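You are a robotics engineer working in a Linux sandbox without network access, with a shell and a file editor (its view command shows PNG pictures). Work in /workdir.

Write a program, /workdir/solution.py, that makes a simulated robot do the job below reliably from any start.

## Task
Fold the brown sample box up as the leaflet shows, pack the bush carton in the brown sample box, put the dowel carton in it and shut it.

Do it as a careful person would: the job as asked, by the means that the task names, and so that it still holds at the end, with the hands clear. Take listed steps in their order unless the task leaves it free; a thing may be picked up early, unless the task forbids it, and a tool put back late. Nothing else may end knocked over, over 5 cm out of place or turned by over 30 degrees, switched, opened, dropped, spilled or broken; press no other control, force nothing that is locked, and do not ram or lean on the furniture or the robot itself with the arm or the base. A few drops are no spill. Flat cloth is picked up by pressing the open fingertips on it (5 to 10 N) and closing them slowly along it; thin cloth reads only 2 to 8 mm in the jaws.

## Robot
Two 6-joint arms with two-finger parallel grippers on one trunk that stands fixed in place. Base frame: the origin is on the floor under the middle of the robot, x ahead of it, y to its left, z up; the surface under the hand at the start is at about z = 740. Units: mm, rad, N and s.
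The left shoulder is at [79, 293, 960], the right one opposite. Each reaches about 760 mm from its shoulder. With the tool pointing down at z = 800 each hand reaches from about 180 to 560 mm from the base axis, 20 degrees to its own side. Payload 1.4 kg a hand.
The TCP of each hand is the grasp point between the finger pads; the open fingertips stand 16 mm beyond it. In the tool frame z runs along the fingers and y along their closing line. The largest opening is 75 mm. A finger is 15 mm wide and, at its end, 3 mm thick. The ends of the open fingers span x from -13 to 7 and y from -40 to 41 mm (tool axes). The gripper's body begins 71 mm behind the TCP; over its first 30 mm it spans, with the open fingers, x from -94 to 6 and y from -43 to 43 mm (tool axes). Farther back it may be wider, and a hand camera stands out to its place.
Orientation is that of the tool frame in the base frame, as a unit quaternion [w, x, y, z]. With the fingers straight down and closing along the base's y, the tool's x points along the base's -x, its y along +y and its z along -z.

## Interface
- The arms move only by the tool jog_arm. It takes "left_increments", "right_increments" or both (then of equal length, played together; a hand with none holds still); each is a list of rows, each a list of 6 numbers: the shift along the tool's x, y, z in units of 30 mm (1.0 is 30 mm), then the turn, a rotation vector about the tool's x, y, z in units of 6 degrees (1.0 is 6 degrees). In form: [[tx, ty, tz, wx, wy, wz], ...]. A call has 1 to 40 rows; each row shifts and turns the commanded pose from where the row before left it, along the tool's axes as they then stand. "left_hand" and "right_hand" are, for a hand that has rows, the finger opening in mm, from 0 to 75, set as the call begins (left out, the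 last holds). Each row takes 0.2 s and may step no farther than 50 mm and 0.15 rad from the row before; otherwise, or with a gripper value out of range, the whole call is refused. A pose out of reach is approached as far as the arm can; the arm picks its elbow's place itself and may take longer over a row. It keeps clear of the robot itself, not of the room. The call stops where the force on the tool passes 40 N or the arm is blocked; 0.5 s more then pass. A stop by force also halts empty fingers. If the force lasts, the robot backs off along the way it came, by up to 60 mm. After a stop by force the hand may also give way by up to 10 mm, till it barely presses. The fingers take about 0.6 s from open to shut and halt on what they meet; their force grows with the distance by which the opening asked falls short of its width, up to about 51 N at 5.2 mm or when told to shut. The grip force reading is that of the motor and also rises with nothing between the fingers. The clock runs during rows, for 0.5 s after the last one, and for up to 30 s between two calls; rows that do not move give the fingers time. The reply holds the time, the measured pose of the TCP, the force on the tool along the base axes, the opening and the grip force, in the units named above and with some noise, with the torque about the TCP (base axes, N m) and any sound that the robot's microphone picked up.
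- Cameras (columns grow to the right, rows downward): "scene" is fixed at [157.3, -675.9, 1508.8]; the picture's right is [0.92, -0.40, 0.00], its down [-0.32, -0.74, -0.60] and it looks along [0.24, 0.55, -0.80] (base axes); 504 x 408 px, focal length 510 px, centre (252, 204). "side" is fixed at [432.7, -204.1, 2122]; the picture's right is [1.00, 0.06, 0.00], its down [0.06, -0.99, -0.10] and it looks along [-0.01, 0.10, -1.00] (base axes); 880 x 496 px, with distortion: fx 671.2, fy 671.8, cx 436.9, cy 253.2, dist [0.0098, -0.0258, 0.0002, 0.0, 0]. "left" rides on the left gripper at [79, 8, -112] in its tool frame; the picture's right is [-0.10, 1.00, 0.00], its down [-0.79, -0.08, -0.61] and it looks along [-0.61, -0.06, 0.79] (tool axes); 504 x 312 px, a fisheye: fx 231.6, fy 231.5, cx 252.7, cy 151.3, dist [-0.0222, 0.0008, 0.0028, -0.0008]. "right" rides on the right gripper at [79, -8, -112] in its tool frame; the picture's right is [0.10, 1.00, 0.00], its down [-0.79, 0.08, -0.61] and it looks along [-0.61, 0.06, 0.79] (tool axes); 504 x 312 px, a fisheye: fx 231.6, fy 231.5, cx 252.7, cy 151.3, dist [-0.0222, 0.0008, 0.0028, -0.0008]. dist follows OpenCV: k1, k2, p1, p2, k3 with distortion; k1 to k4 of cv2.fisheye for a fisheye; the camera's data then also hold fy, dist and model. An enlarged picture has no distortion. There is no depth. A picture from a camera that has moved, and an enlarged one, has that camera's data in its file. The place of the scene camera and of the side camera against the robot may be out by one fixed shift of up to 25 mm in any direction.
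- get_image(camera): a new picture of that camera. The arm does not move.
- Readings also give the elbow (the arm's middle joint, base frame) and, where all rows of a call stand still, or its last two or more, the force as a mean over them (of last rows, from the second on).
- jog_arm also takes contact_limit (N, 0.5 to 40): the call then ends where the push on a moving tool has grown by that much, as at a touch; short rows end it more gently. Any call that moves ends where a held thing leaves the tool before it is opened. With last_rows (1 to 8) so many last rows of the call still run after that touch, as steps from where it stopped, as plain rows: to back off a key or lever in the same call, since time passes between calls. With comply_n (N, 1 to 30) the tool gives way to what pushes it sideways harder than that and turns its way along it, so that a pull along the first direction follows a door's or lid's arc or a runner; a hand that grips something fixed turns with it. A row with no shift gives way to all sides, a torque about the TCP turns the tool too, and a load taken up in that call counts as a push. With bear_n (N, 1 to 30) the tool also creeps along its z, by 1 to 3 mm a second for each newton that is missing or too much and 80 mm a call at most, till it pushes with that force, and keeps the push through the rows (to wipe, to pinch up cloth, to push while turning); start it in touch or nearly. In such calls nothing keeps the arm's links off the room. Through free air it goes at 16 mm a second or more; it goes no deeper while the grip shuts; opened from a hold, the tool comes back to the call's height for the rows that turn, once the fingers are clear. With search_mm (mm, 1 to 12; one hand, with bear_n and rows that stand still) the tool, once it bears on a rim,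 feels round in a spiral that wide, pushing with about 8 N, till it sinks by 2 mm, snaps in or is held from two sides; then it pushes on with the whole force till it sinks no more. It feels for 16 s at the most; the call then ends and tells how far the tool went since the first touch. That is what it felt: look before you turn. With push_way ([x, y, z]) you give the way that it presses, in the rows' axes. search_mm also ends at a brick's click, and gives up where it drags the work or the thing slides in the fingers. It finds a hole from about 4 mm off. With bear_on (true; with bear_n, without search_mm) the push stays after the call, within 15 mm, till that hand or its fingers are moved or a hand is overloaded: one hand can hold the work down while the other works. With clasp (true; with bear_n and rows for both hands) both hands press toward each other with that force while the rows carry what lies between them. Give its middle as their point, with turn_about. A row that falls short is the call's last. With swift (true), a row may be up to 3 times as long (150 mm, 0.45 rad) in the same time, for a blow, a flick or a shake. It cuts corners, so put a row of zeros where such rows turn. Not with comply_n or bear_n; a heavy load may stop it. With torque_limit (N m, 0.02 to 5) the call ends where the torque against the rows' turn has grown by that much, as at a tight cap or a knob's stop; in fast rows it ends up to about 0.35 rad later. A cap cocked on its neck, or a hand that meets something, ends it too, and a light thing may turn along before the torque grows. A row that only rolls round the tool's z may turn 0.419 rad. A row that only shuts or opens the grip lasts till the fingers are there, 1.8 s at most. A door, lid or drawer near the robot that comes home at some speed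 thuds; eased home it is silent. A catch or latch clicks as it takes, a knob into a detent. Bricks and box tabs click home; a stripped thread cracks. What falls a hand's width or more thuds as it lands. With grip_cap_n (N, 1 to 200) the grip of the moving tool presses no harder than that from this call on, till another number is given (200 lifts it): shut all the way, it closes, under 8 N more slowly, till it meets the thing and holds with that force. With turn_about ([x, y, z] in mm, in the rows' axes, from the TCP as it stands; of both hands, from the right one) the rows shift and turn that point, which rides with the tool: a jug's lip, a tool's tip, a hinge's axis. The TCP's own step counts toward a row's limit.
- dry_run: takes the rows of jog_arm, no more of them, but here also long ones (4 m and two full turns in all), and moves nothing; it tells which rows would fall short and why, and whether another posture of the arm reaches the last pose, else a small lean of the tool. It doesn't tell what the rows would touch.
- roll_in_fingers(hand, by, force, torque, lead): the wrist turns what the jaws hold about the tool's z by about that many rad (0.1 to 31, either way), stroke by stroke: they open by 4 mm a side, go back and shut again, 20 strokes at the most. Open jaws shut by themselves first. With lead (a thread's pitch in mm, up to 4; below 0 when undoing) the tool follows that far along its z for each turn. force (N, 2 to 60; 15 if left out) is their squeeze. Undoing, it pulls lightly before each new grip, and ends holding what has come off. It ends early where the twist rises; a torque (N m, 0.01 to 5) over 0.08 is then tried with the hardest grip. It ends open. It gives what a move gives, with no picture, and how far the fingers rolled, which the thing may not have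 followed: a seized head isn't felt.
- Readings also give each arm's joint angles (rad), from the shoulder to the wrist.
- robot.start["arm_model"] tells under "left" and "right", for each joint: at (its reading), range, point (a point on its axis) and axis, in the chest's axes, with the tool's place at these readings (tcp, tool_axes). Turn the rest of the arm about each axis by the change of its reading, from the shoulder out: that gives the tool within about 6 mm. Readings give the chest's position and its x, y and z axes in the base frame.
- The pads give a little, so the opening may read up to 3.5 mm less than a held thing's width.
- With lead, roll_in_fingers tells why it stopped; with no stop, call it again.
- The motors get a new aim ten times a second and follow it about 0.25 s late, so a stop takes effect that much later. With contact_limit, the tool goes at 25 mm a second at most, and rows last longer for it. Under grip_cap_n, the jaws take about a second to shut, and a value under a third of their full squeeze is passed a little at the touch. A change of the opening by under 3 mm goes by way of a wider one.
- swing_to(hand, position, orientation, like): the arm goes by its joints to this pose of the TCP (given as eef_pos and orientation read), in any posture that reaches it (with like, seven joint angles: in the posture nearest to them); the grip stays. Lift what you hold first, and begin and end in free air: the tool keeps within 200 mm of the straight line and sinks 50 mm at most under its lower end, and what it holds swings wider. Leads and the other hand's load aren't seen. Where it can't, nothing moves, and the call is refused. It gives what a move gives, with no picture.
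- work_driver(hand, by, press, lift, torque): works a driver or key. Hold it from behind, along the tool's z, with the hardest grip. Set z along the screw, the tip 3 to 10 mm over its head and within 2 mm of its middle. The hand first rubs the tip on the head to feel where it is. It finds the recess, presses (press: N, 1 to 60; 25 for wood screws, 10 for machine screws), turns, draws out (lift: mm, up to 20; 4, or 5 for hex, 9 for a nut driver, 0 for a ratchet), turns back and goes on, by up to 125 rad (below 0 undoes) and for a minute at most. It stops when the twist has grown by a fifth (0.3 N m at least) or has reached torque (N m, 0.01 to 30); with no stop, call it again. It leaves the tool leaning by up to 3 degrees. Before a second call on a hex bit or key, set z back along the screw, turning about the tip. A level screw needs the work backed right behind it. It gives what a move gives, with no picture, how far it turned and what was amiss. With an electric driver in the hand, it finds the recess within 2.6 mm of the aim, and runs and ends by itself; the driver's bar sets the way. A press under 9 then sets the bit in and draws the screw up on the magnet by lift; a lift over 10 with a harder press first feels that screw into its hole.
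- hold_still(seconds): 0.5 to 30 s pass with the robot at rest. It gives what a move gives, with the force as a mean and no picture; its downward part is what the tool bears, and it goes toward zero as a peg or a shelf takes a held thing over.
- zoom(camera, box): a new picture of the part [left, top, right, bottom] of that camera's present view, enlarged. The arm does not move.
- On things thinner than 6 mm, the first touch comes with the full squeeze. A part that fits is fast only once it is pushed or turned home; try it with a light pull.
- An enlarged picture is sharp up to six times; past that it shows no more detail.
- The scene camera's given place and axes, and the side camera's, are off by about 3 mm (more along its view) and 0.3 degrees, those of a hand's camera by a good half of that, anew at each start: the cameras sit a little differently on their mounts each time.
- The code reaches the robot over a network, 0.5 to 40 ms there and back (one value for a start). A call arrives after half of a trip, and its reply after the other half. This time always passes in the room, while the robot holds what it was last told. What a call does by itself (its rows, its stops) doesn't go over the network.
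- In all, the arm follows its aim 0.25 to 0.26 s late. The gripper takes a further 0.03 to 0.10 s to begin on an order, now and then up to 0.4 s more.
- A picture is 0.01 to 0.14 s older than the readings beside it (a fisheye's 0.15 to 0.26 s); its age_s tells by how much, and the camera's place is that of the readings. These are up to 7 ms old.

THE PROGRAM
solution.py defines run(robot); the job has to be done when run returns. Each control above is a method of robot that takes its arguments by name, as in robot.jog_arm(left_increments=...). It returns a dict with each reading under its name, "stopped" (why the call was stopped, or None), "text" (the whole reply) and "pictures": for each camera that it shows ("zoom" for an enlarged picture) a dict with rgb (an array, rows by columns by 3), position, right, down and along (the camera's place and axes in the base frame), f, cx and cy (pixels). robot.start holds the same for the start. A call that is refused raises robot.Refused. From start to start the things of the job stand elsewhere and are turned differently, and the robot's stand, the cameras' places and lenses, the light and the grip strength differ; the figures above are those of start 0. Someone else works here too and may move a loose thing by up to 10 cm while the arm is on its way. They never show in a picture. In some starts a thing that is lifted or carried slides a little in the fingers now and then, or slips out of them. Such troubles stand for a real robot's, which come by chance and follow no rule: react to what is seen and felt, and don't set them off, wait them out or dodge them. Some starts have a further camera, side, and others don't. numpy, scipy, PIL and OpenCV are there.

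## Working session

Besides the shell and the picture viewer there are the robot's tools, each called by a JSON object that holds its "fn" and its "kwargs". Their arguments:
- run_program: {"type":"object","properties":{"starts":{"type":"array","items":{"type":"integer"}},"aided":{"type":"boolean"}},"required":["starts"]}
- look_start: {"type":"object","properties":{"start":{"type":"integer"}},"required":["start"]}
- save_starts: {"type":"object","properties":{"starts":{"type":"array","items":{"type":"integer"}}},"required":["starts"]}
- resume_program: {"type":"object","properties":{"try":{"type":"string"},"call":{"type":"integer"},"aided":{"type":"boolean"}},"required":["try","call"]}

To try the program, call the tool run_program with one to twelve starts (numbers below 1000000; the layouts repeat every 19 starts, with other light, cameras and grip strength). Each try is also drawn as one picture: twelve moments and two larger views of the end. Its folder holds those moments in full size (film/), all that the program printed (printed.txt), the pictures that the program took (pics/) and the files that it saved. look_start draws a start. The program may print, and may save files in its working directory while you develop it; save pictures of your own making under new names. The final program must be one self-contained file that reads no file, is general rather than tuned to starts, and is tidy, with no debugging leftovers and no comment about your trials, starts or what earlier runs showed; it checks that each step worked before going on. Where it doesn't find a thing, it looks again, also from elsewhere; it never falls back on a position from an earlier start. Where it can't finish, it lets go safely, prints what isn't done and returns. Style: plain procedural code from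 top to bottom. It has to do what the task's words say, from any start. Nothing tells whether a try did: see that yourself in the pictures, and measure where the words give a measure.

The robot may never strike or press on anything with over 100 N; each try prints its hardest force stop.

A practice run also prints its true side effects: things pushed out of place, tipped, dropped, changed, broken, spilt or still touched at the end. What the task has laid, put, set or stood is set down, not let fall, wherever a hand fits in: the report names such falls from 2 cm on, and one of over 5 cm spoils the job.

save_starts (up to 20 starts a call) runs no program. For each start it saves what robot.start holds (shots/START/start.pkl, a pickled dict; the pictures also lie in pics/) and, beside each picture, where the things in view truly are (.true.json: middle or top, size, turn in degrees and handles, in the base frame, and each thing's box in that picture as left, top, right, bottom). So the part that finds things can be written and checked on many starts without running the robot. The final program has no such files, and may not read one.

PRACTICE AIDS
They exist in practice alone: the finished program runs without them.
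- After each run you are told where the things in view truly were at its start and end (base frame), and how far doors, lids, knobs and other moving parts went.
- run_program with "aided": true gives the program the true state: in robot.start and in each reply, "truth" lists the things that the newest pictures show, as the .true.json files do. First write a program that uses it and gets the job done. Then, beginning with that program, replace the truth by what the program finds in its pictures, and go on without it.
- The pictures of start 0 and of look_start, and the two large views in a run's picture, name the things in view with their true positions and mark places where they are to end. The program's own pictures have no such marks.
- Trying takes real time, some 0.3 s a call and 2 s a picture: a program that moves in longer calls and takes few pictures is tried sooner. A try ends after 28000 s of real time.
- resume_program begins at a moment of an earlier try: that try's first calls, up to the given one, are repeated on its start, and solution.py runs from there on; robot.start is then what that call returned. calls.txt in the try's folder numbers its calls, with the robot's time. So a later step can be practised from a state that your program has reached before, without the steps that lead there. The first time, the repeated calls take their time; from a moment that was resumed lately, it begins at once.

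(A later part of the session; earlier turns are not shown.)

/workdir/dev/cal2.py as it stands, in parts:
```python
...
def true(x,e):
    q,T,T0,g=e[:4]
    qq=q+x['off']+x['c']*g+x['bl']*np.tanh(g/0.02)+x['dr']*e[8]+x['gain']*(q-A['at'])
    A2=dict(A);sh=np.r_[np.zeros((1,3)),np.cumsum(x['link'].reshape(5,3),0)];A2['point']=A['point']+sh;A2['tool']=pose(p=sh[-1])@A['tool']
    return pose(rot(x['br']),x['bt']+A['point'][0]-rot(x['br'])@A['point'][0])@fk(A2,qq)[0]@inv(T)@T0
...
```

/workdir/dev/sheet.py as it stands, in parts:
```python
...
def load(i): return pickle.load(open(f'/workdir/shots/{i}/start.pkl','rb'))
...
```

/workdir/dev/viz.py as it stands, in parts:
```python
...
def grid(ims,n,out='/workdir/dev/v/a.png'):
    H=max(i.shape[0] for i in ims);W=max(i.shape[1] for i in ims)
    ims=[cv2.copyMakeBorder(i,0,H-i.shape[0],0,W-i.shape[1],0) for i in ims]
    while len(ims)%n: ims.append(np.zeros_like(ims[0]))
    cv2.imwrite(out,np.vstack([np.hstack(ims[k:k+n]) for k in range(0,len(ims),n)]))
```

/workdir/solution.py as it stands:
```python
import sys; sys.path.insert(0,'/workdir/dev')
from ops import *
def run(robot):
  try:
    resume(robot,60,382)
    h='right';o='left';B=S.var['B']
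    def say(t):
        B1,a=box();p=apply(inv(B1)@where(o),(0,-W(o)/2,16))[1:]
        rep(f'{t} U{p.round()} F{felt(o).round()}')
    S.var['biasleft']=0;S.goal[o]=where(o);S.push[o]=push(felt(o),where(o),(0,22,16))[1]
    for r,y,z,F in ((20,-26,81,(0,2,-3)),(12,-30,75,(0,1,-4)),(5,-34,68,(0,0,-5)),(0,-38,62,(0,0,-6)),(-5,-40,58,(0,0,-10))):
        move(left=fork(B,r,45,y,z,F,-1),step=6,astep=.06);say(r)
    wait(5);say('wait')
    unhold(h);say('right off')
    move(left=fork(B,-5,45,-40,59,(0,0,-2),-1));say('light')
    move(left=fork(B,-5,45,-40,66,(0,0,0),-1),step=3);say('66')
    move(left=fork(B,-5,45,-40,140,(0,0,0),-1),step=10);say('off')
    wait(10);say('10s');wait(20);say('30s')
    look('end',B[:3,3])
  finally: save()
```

{"fn": "resume_program", "kwargs": {"try": "060_start0", "call": 382, "aided": true}}

```text
start 0: the program ran to its end; ended at 879 s after 13 calls; force stops 0; side effects: none; picture: runs/061_start0/film.png
truly, at the start (base frame, mm): brown sample box middle [389.0, -144.0, 741.0], turned -175.0 degrees; bush carton middle [468.0, 199.0, 748.0], turned 18.0 degrees; brown sample box inside top [389.0, -146.0, 743.0], turned -175.0 degrees; dowel carton middle [366.0, 298.0, 748.0], turned -1.0 degrees; brown sample box inner wall middle [376.0, 21.0, 741.0], turned to -0.0 degrees (shut 90.0, open 0.0); brown sample box wall top middle [378.0, -10.0, 741.0], turned to -0.0 degrees (shut 90.0, open 0.0); brown sample box right side middle [270.0, -154.0, 741.0], turned to -0.0 degrees (shut 90.0, open 0.0); brown sample box right front ear middle [262.0, -52.0, 741.0], turned to -0.0 degrees (shut 90.0, open 0.0); brown sample box front wall middle [381.0, -40.0, 741.0], turned to -0.0 degrees (shut 90.0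, open 0.0); brown sample box right back ear middle [279.0, -256.0, 741.0], turned to 0.0 degrees (shut 90.0, open 0.0); brown sample box left front ear middle [499.0, -32.0, 741.0], turned to -0.0 degrees (shut 90.0, open 0.0); brown sample box back wall middle [398.0, -248.0, 741.0], turned to -0.0 degrees (shut 90.0, open 0.0); brown sample box left side middle [508.0, -135.0, 741.0], turned to -0.0 degrees (shut 90.0, open 0.0); brown sample box right lid wing middle [298.0, -359.0, 741.0], turned to 0.0 degrees (shut 90.0, open 0.0); brown sample box lid middle [406.0, -347.0, 741.0], turned to 0.0 degrees (shut 90.0, open 0.0); brown sample box left back ear middle [516.0, -237.0, 741.0], turned to 0.0 degrees (shut 90.0, open 0.0)
truly, at the end (base frame, mm): brown sample box middle [414.0, -11.0, 741.0], turned 174.0 degrees; bush carton middle [482.0, 285.0, 748.0], turned -1.0 degrees; brown sample box inside top [414.0, -13.0, 743.0], turned 174.0 degrees; dowel carton middle [366.0, 298.0, 748.0], turned -1.0 degrees; brown sample box back wall middle [406.0, -88.0, 769.0], turned to 89.5 degrees (shut 90.0, open 0.0); brown sample box lid middle [414.0, -17.0, 794.0], turned to 92.3 degrees (shut 90.0, open 0.0); brown sample box left back ear middle [469.0, -91.0, 769.0], turned to 89.6 degrees (shut 90.0, open 0.0); brown sample box right back ear middle [345.0, -78.0, 769.0], turned to 89.6 degrees (shut 90.0, open 0.0); brown sample box wall top middle [422.0, 62.0, 797.0], turned to 78.1 degrees (shut 90.0, open 0.0); brown sample box inner wall middle [422.0, 58.0, 771.0], turned to 101.0 degrees (shut 90.0, open 0.0); brown sample box lid flap middle [421.0, 54.0, 769.0], turned to 87.9 degrees (shut 90.0, open 0.0); brown sample box front wall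 middle [423.0, 65.0, 769.0], turned to 89.6 degrees (shut 90.0, open 0.0); brown sample box left lid wing middle [501.0, -23.0, 773.0], turned to 88.1 degrees (shut 90.0, open 0.0); brown sample box right lid wing middle [327.0, -5.0, 773.0], turned to 88.1 degrees (shut 90.0, open 0.0); brown sample box left side middle [506.0, -21.0, 769.0], turned to 89.4 degrees (shut 90.0, open 0.0); brown sample box right front ear middle [360.0, 68.0, 769.0], turned to 89.6 degrees (shut 90.0, open 0.0)
truly, parts that move: brown sample box inner wall turns from 90 (shut) to 0 (open) degrees: -0 at the start, -0 to 101 on the way, 101 at the end; brown sample box wall top turns from 90 (shut) to 0 (open) degrees: -0 at the start, -0 to 80.8 on the way, 78.1 at the end; brown sample box right side turns from 90 (shut) to 0 (open) degrees: -0 at the start, -0 to 89.4 on the way, 89.4 at the end; brown sample box right front ear turns from 90 (shut) to 0 (open) degrees: -0 at the start, -0 to 89.6 on the way, 89.6 at the end; brown sample box front wall turns from 90 (shut) to 0 (open) degrees: -0 at the start, -0 to 90.4 on the way, 89.6 at the end; brown sample box right back ear turns from 90 (shut) to 0 (open) degrees: 0 at the start, 0 to 90 on the way, 89.6 at the end; brown sample box left front ear turns from 90 (shut) to 0 (open) degrees: -0 at the start, -0 to -0 on the way, -0 at the end; brown sample box back wall turns from 90 (shut) to 0 (open) degrees: -0 at the start, -3.6 to 90.5 on the way, 89.5 at the end
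383 20 U[-23.  82.] F[-0. -1. -3.] [414.2 -17. ] 173.7 back:89 lid:76 flap:97 w 45.1 0.0
384 12 U[-27.  69.] F[-0.  1. -2.] [414.2 -17. ] 173.7 lid:83 wing+:88 wing-:88 flap:95 w 45.1 0.0
385 5 U[-29.  60.] F[ 0.  1. -2.] [414.2 -11.8] 173.9 lid:87 flap:92 w 45.1 0.0
386 0 U[-30.  56.] F[ 0.  1. -4.] [414.4 -11.6] 173.9 lid:90 flap:90 w 45.1 0.0
387 -5 U[-30.  51.] F[ 0.  2. -8.] [414.4 -11.6] 173.9 lid:92 flap:88 w 45.0 0.0
388 wait U[-30.  51.] F[ 0.  2. -8.] [414.4 -11.6] 173.9  w 45.0 0.0
389 right off U[-30.  51.] F[ 0.  2. -8.] [414.4 -11.6] 173.9  w 45.0 0.0
390 light U[-32.  53.] F[0. 1. 0.] [414.2 -11.2] 173.9  w 45.0 0.0
391 66 U[-34.  60.] F[1. 0. 2.] [414.2 -11.2] 173.9  w 45.0 0.0
392 off U[-33. 140.] F[0. 0. 0.] [414.2 -11.2] 173.9  w 45.0 0.0
393 10s U[-33. 140.] F[0. 0. 0.] [414.2 -11.2] 173.9  w 45.0 0.0
394 30s U[-33. 140.] F[0. 0. 0.] [414.2 -11.2] 173.9  w 45.0 0.0
395 end picture
```

View /workdir/runs/061_start0/film.png

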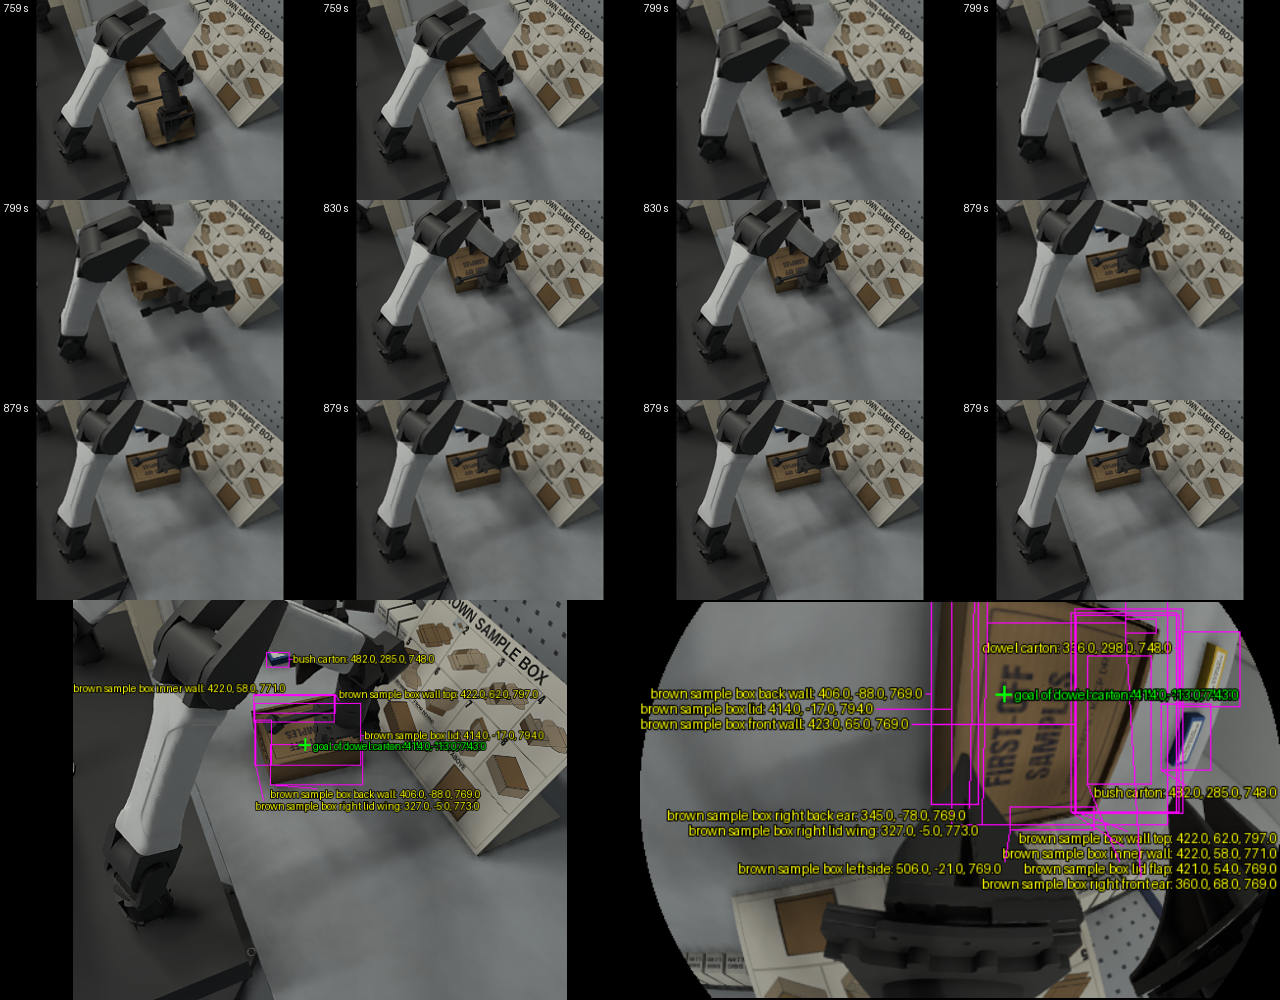

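```bash
cd /workdir
cd dev; python3 - <<'E'
import json,glob,numpy as np,sheet
P=np.load('true_poses.npy')
for i in range(19):
    t={}
    for f in glob.glob(f'../shots/{i}/pics/*.true.json'):
        d=json.load(open(f))
        for e in (d if isinstance(d,list) else d.get('things',d)): t[e['name']]=e
    s=sheet.load(i)
    oth=[(k[:12],np.round(v.get('centre',v.get('top'))).astype(int).tolist()[:2]) for k,v in t.items() if 'sample box' not in k and 'carton' not in k]
    c=[(np.array(t[k]['centre'][:2],int).tolist(),int(t[k]['yaw'])) if k in t else None for k in ('bush carton','dowel carton')]
    print(i,P[i,:2].round().astype(int),int(np.degrees(P[i,2]))%360,c,'L',np.round(s['left_eef_pos']).astype(int),'R',np.round(s['right_eef_pos']).astype(int),'side' in s['pictures'],oth[:1])
E
cat ortho0.py; cat ../runs/026_start0/solution.py
```

```text
0 [ 389 -144] 185 [([468, 199], 18), ([366, 298], -1)] L [357 165 951] R [ 256  -98 1020] True []
1 [ 443 -338] 163 [([623, 146], -106), ([435, 76], -172)] L [372 457 950] R [ 220 -506 1001] True []
2 [ 294 -165] 203 [([613, 251], -139), ([513, 175], 87)] L [267 455 998] R [ 290 -162  982] True []
3 [ 352 -135] 167 [([612, 173], -75), ([439, 100], -34)] L [263 465 999] R [ 308 -131  976] True []
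4 [ 424 -219] 183 [([618, 111], 9), ([452, 284], -49)] L [318  99 951] R [ 378 -184  950] True []
5 [ 363 -188] 159 [([588, 42], -2), ([428, -23], -98)] L [291 418 996] R [ 327 -222  975] True []
6 [452 -59] 152 [([542, 210], 35), ([517, 302], -172)] L [ 238  489 1008] R [ 281 -434  992] True []
7 [ 374 -312] 194 [([687, 46], 159), ([431, 225], 137)] L [298 399 949] R [ 317 -235 1006] True [('box leaflet', [666, -266])]
8 [356 -63] 197 [([461, 337], 80), ([468, 195], -1)] L [352 244 950] R [ 264  -68 1001] True []
9 [319 -74] 157 [([435, 225], -29), ([587, 306], -99)] L [291 564 950] R [326 -74 950] True []
10 [472 -40] 183 [([472, 281], -159), ([574, 402], -167)] L [271 579 953] R [ 290 -414  980] True []
11 [ 403 -283] 192 [([516, 273], 172), ([452, 110], 70)] L [291 417 988] R [ 320 -230 1022] True [('box leaflet', [669, -179])]
12 [ 443 -142] 198 [([572, 167], 171), ([322, 197], -34)] L [256 474 982] R [ 362 -160  951] True []
13 [ 360 -174] 162 [([451, 91], 111), ([587, 146], -130)] L [356 488 950] R [ 343 -190  951] True []
14 [411 -92] 199 [([638, 313], -8), ([485, 258], 49)] L [298 557 952] R [ 354 -491  951] True []
15 [ 425 -182] 349 [([401, 164], 53), ([608, 138], -26)] L [347 494 951] R [ 286 -172 1014] True []
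16 [ 335 -211] 157 [([443, 118], -102), ([605, 48], 36)] L [319  97 952] R [ 349 -183  951] True []
17 [ 346 -152] 204 [([570, 213], -19), ([610, 92], -178)] L [ 272  448 1003] R [ 297 -153 1011] True []
18 [ 310 -222] 174 [([609, 148], -31), ([449, 108], 160)] L [291 421 949] R [ 338 -204  951] True []
import json,glob,numpy as np,cv2
P=np.load('dev/true_poses.npy')[0]
s=3.0
xs=np.arange(-170,170,1/s);ys=np.arange(-215,345,1/s)
X,Y=np.meshgrid(xs,ys)
c,sn=np.cos(P[2]),np.sin(P[2])
W=np.stack([P[0]+c*X-sn*Y,P[1]+sn*X+c*Y,np.full_like(X,743)],-1)
out=np.zeros(X.shape+(3,),np.uint8)
for f in sorted(glob.glob('runs/004_start0/pics/*zoom.png')):
    m=json.load(open(f[:-3]+'json'));im=cv2.imread(f)
    D=W-np.array(m['position'])
    z=D@m['along'];u=m['cx']+m['f']*(D@m['right'])/z-0.5;v=m['cy']+m['f']*(D@m['down'])/z-0.5
    ok=(u>2)&(u<501)&(v>2)&(v<405)
    out[ok]=cv2.remap(im,u.astype('f4'),v.astype('f4'),cv2.INTER_LINEAR)[ok]
out=cv2.convertScaleAbs(out,alpha=1.7)
cv2.imwrite('dev/v/ortho.png',out)
import sys; sys.path.insert(0,'/workdir/dev')
from ops import *
def run(robot):
  try:
    init(robot)
    move(left=PARK['left'])
    S.cal=pickle.load(open('/workdir/dev/cal_0.pkl','rb'));S.goal={h:where(h) for h in H}
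    B,_=box();rep('start')
    drag(B,flat_pose(340,-40,np.pi),{'left':(0,-110),'right':(0,170)})
    move(**PARK)
    B,_=box()
    for h in H: calibrate(h,B)
    look('cal',B[:3,3],600)
    lift('right',crease(box()[0],'side+',50),55.3,1,42)
    lift('right',crease(box()[0],'side-',-20),55.3,-1,50)
    move(**PARK)
    look('end',B[:3,3],500)
  finally: save()
```

View /workdir/dev/v/ortho.png

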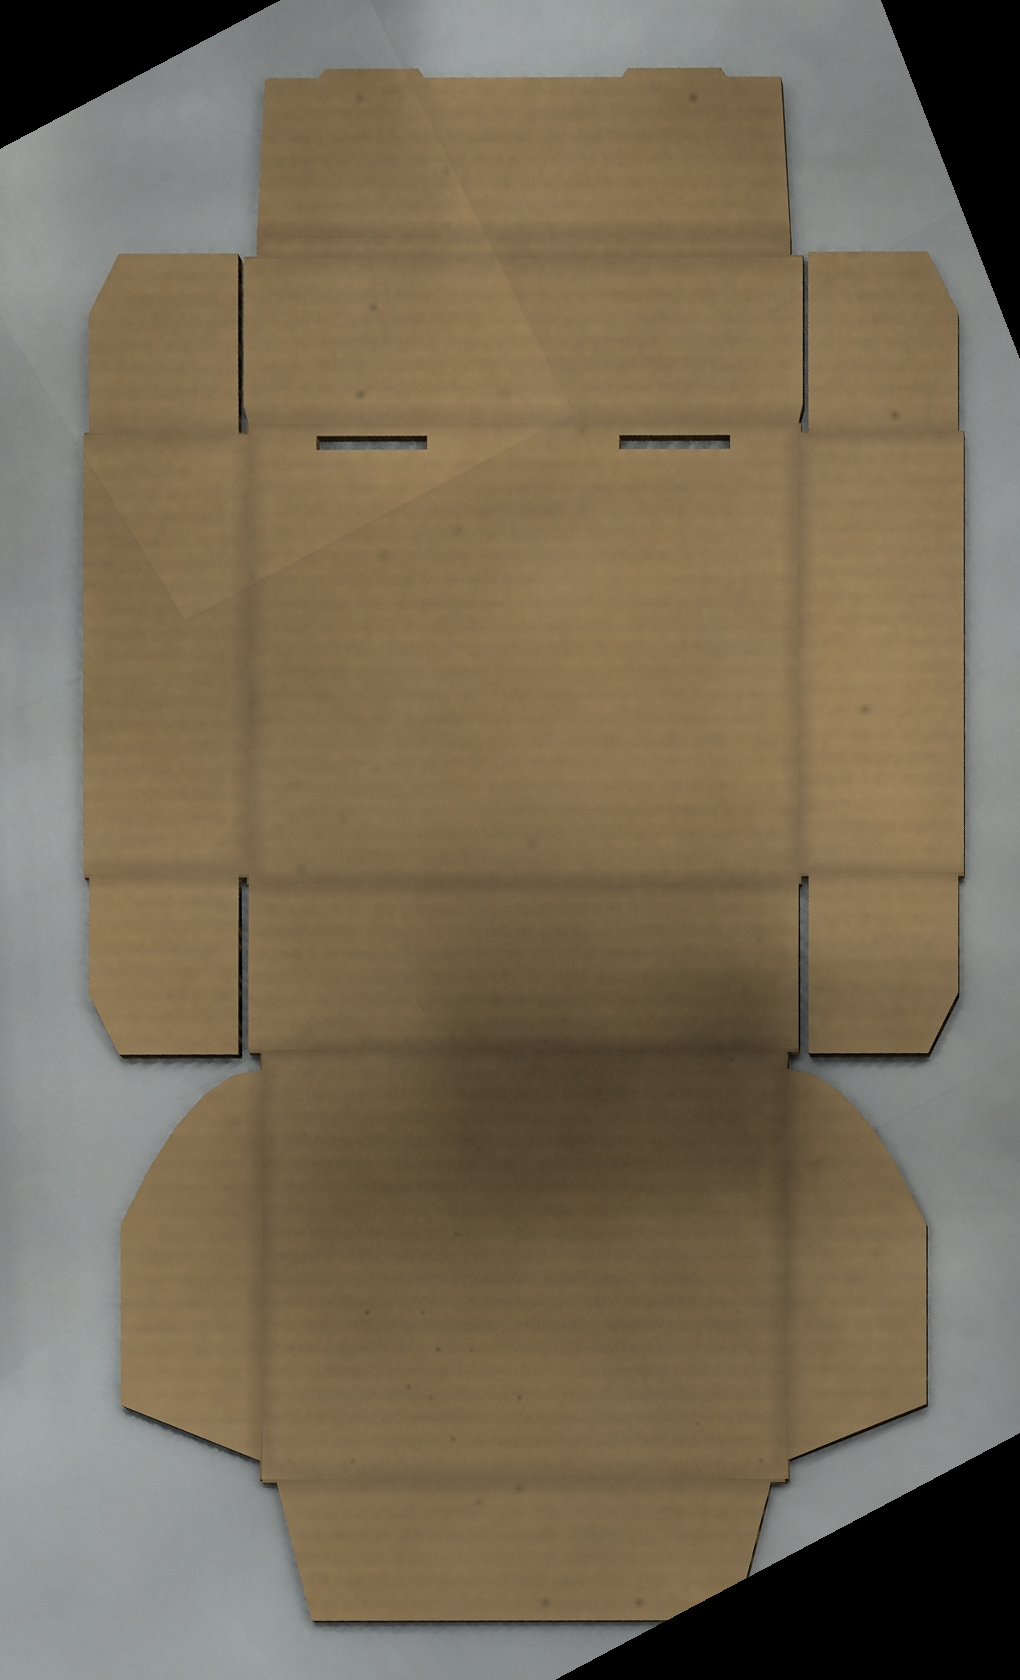

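```bash
cd /workdir/dev; cat show.py m.py viz.py sheet.py; python3 m.py v/a.png 5 0.62 $(for i in 1 2 4 5 7 9 10 14 15 17; do echo ../shots/$i/pics/000_left.png ../shots/$i/pics/000_right.png; done); ls ../shots/1/pics
```

```text
import sys,glob
from viz import *
run=sorted(glob.glob('/workdir/runs/*'))[-1] if sys.argv[1]=='-' else glob.glob(f'/workdir/runs/{sys.argv[1]}*')[0]
L=pickle.load(open(run+'/log.pkl','rb'))
n=int(sys.argv[2]);sc=float(sys.argv[3])
if len(sys.argv)>4: L=eval('L['+sys.argv[4]+']')
def g(p): return 170/max(np.percentile(p['rgb'],90),60)
grid([label(bgr(e['pic'],sc,g(e['pic'])),f"{e['n']} {e['tag']}") for e in L],n)
import sys,cv2,numpy as np
# usage: m.py out ncols scale files...
out=sys.argv[1];n=int(sys.argv[2]);sc=float(sys.argv[3])
ims=[]
for f in sys.argv[4:]:
    im=cv2.imread(f)
    if sc!=1: im=cv2.resize(im,None,fx=sc,fy=sc,interpolation=cv2.INTER_CUBIC if sc>1 else cv2.INTER_AREA)
    cv2.putText(im,f.split('/')[-1][:-4],(3,13),0,0.45,(0,0,255),1)
    ims.append(im)
H=max(i.shape[0] for i in ims);W=max(i.shape[1] for i in ims)
ims=[cv2.copyMakeBorder(i,0,H-i.shape[0],0,W-i.shape[1],0) for i in ims]
while len(ims)%n: ims.append(np.zeros_like(ims[0]))
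cv2.imwrite(out,np.vstack([np.hstack(ims[k:k+n]) for k in range(0,len(ims),n)]))
import numpy as np,cv2,pickle
from geo import *
def draw_box(im,pic,C,B,ang={},col=(0,255,0),sc=1):
    F=panel_frames(ang)
    for n,(_,_,_,poly) in PANELS.items():
        P=np.array([(x,y,3.) for x,y in poly+poly[:1]])
        P=np.concatenate([np.linspace(a,b,8) for a,b in zip(P[:-1],P[1:])])
        u=(pixels(pic,apply(inv(C)@B@F[n],P))+0.5)*sc-0.5
        cv2.polylines(im,[np.round(np.clip(u,-5e3,5e3)*16).astype(np.int32)],False,col,1,cv2.LINE_AA,4)
def bgr(pic,sc=1,gain=1.4):
    im=cv2.convertScaleAbs(pic['rgb'][:,:,::-1],alpha=gain)
    return cv2.resize(im,None,fx=sc,fy=sc,interpolation=cv2.INTER_CUBIC if sc>1 else cv2.INTER_AREA) if sc!=1 else im.copy()
def label(im,t):
    cv2.putText(im,str(t),(3,14),0,0.5,(0,0,255),1,cv2.LINE_AA); return im
def grid(ims,n,out='/workdir/dev/v/a.png'):
    H=max(i.shape[0] for i in ims);W=max(i.shape[1] for i in ims)
    ims=[cv2.copyMakeBorder(i,0,H-i.shape[0],0,W-i.shape[1],0) for i in ims]
    while len(ims)%n: ims.append(np.zeros_like(ims[0]))
    cv2.imwrite(out,np.vstack([np.hstack(ims[k:k+n]) for k in range(0,len(ims),n)]))
import pickle,sys,numpy as np,cv2
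def load(i): return pickle.load(open(f'/workdir/shots/{i}/start.pkl','rb'))
if __name__=='__main__':
    for cam,n in (('scene',4),('side',3)):
        ims=[]
        for i in range(19):
            s=load(i)
            if cam in s['pictures']:
                im=s['pictures'][cam]['rgb'][:,:,::-1].copy()
                cv2.putText(im,str(i),(5,25),0,0.9,(0,0,255),2)
                ims.append(im)
        print(cam,[im.shape for im in ims])
        H=max(i.shape[0] for i in ims);W=max(i.shape[1] for i in ims)
        ims=[cv2.copyMakeBorder(i,0,H-i.shape[0],0,W-i.shape[1],0) for i in ims]
        while len(ims)%n: ims.append(np.zeros_like(ims[0]))
        cv2.imwrite(f'/workdir/dev/v/all_{cam}.png',np.vstack([np.hstack(ims[k:k+n]) for k in range(0,len(ims),n)]))
000_left.json
000_left.png
000_left.true.json
000_right.json
000_right.png
000_right.true.json
000_scene.json
000_scene.png
000_scene.true.json
000_side.json
000_side.png
000_side.true.json
```

View /workdir/dev/v/a.png

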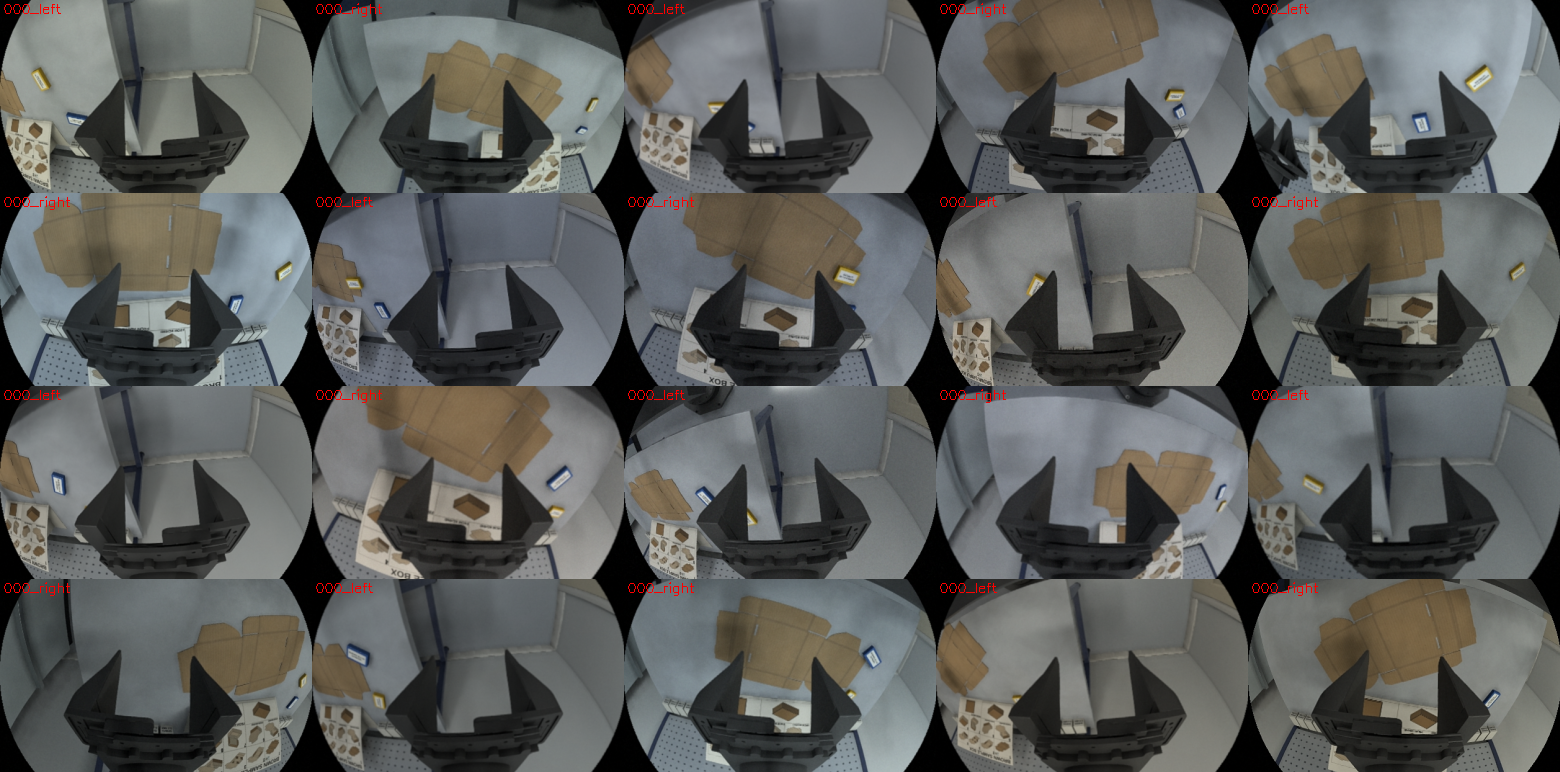

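```bash
cd /workdir/dev; python3 - <<'E'
from viz import *
import sheet,json,glob
P=np.load('true_poses.npy')
def uv(rgb):
    L=np.log(cv2.GaussianBlur(rgb.astype('f4'),(0,0),.7)+6)
    return L[...,0]-L[...,2],2*L[...,1]-L[...,0]-L[...,2],rgb.mean(-1)
crops=[]
for i in range(19):
    s=sheet.load(i);out=[]
    for cam in ('right','left'):
        p=s['pictures'][cam];u,v,l=uv(p['rgb'])
        ok=l>np.percentile(l,45);u0=np.percentile(u[ok],35);v0=np.median(v[ok&(u<u0+.1)])
        b=(u>u0+.35)&(l>50)
        out.append(f"{cam[0]} t{u0:.2f},{v0:.2f} l{np.median(l[ok]):.0f} card {np.percentile(u[b]-u0,[10,50,90]).round(2)} v{np.median(v[b])-v0:.2f}")
        d=json.load(open(f'../shots/{i}/pics/000_{cam}.true.json'))
        for e in (d if isinstance(d,list) else d['things']):
            if 'carton' in e['name'] and cam=='left' and 'box' in e:
                x0,y0,x1,y1=e['box'];sl=np.s_[max(y0-8,0):y1+8,max(x0-8,0):x1+8]
                uu=u[sl]-u0;vv=v[sl]-v0
                k=uu<np.percentile(uu,6) if 'bush' in e['name'] else uu>np.percentile(uu,94)
                out.append(f"{e['name'][0]} {uu[k].mean():.2f},{vv[k].mean():.2f},{l[sl][k].mean():.0f}")
                crops.append(cv2.resize(p['rgb'][sl][:,:,::-1],(160,160),interpolation=cv2.INTER_CUBIC))
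    print(i,' | '.join(out))
grid(crops,10)
E
```

```text
0 r t-0.02,0.01 l112 card [0.46 0.49 0.51] v0.10 | l t0.03,0.06 l109 card [0.46 0.49 0.52] v0.10 | b -0.80,-0.10,56 | d 1.33,0.90,84
1 r t-0.08,0.08 l128 card [0.46 0.49 0.5 ] v0.10 | l t-0.00,0.09 l137 card [0.42 0.49 0.64] v0.09 | b -0.84,-0.08,56 | d 1.24,0.81,83
2 r t-0.09,-0.00 l114 card [0.47 0.49 0.51] v0.10 | l t-0.07,-0.00 l122 card [0.44 0.48 0.51] v0.09 | b -0.60,-0.10,62 | d 1.13,0.70,87
3 r t0.03,-0.02 l99 card [0.47 0.5  0.52] v0.10 | l t-0.06,0.03 l115 card [0.44 0.48 0.51] v0.09 | d 1.23,0.78,78
4 r t-0.17,0.05 l142 card [0.46 0.48 0.5 ] v0.10 | l t-0.12,0.03 l156 card [0.46 0.48 0.5 ] v0.10 | b -0.80,-0.08,66 | d 1.22,0.80,94
5 r t-0.14,-0.01 l114 card [0.46 0.49 0.51] v0.10 | l t-0.15,-0.03 l115 card [0.44 0.48 0.57] v0.09 | b -0.87,-0.08,44 | d 1.32,0.84,67
6 r t-0.07,0.04 l132 card [0.46 0.49 0.51] v0.10 | l t-0.10,0.08 l125 card [0.45 0.49 0.51] v0.09 | b -0.63,-0.08,64
7 r t-0.05,0.06 l114 card [0.47 0.49 0.51] v0.10 | l t-0.00,0.03 l124 card [0.43 0.48 0.59] v0.09 | d 1.18,0.74,95
8 r t-0.08,0.01 l99 card [0.47 0.49 0.51] v0.11 | l t-0.06,0.01 l98 card [0.46 0.5  0.53] v0.10 | b -0.76,-0.10,47 | d 1.13,0.70,66
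9 r t-0.01,0.00 l128 card [0.47 0.49 0.51] v0.11 | l t-0.04,0.03 l120 card [0.44 0.49 0.53] v0.09 | b -0.86,-0.08,54
10 r t-0.09,-0.01 l133 card [0.45 0.49 0.51] v0.10 | l t-0.08,0.02 l116 card [0.44 0.49 0.53] v0.09 | b -0.83,-0.08,56 | d 1.29,0.85,79
11 r t-0.11,0.03 l114 card [0.46 0.49 0.51] v0.10 | l t-0.09,0.03 l105 card [0.44 0.49 0.58] v0.09 | b -0.71,-0.08,59 | d 1.32,0.86,63
12 r t-0.08,-0.01 l116 card [0.47 0.49 0.5 ] v0.10 | l t-0.04,0.01 l119 card [0.44 0.49 0.58] v0.09 | d 1.27,0.82,73
13 r t-0.10,0.02 l125 card [0.47 0.49 0.5 ] v0.10 | l t0.01,-0.01 l85 card [0.44 0.49 0.55] v0.10 | b -0.68,-0.12,38 | d 1.21,0.75,55
14 r t-0.07,0.05 l103 card [0.46 0.49 0.51] v0.11 | l t-0.09,0.04 l110 card [0.43 0.48 0.56] v0.09 | d 1.17,0.73,72
15 r t-0.13,0.05 l125 card [0.46 0.49 0.51] v0.10 | l t-0.07,0.03 l104 card [0.45 0.49 0.51] v0.09 | b -0.80,-0.09,48 | d 1.09,0.66,68
16 r t-0.01,-0.02 l136 card [0.47 0.49 0.51] v0.10 | l t0.02,0.02 l144 card [0.46 0.49 0.51] v0.10 | b -0.76,-0.11,70 | d 1.28,0.84,92
17 r t0.01,0.06 l114 card [0.47 0.5  0.52] v0.11 | l t0.02,0.05 l115 card [0.44 0.49 0.51] v0.09 | d 0.96,0.57,76
18 r t-0.00,0.06 l126 card [0.46 0.49 0.5 ] v0.10 | l t0.00,0.11 l114 card [0.43 0.48 0.58] v0.09 | d 1.39,0.93,71
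```

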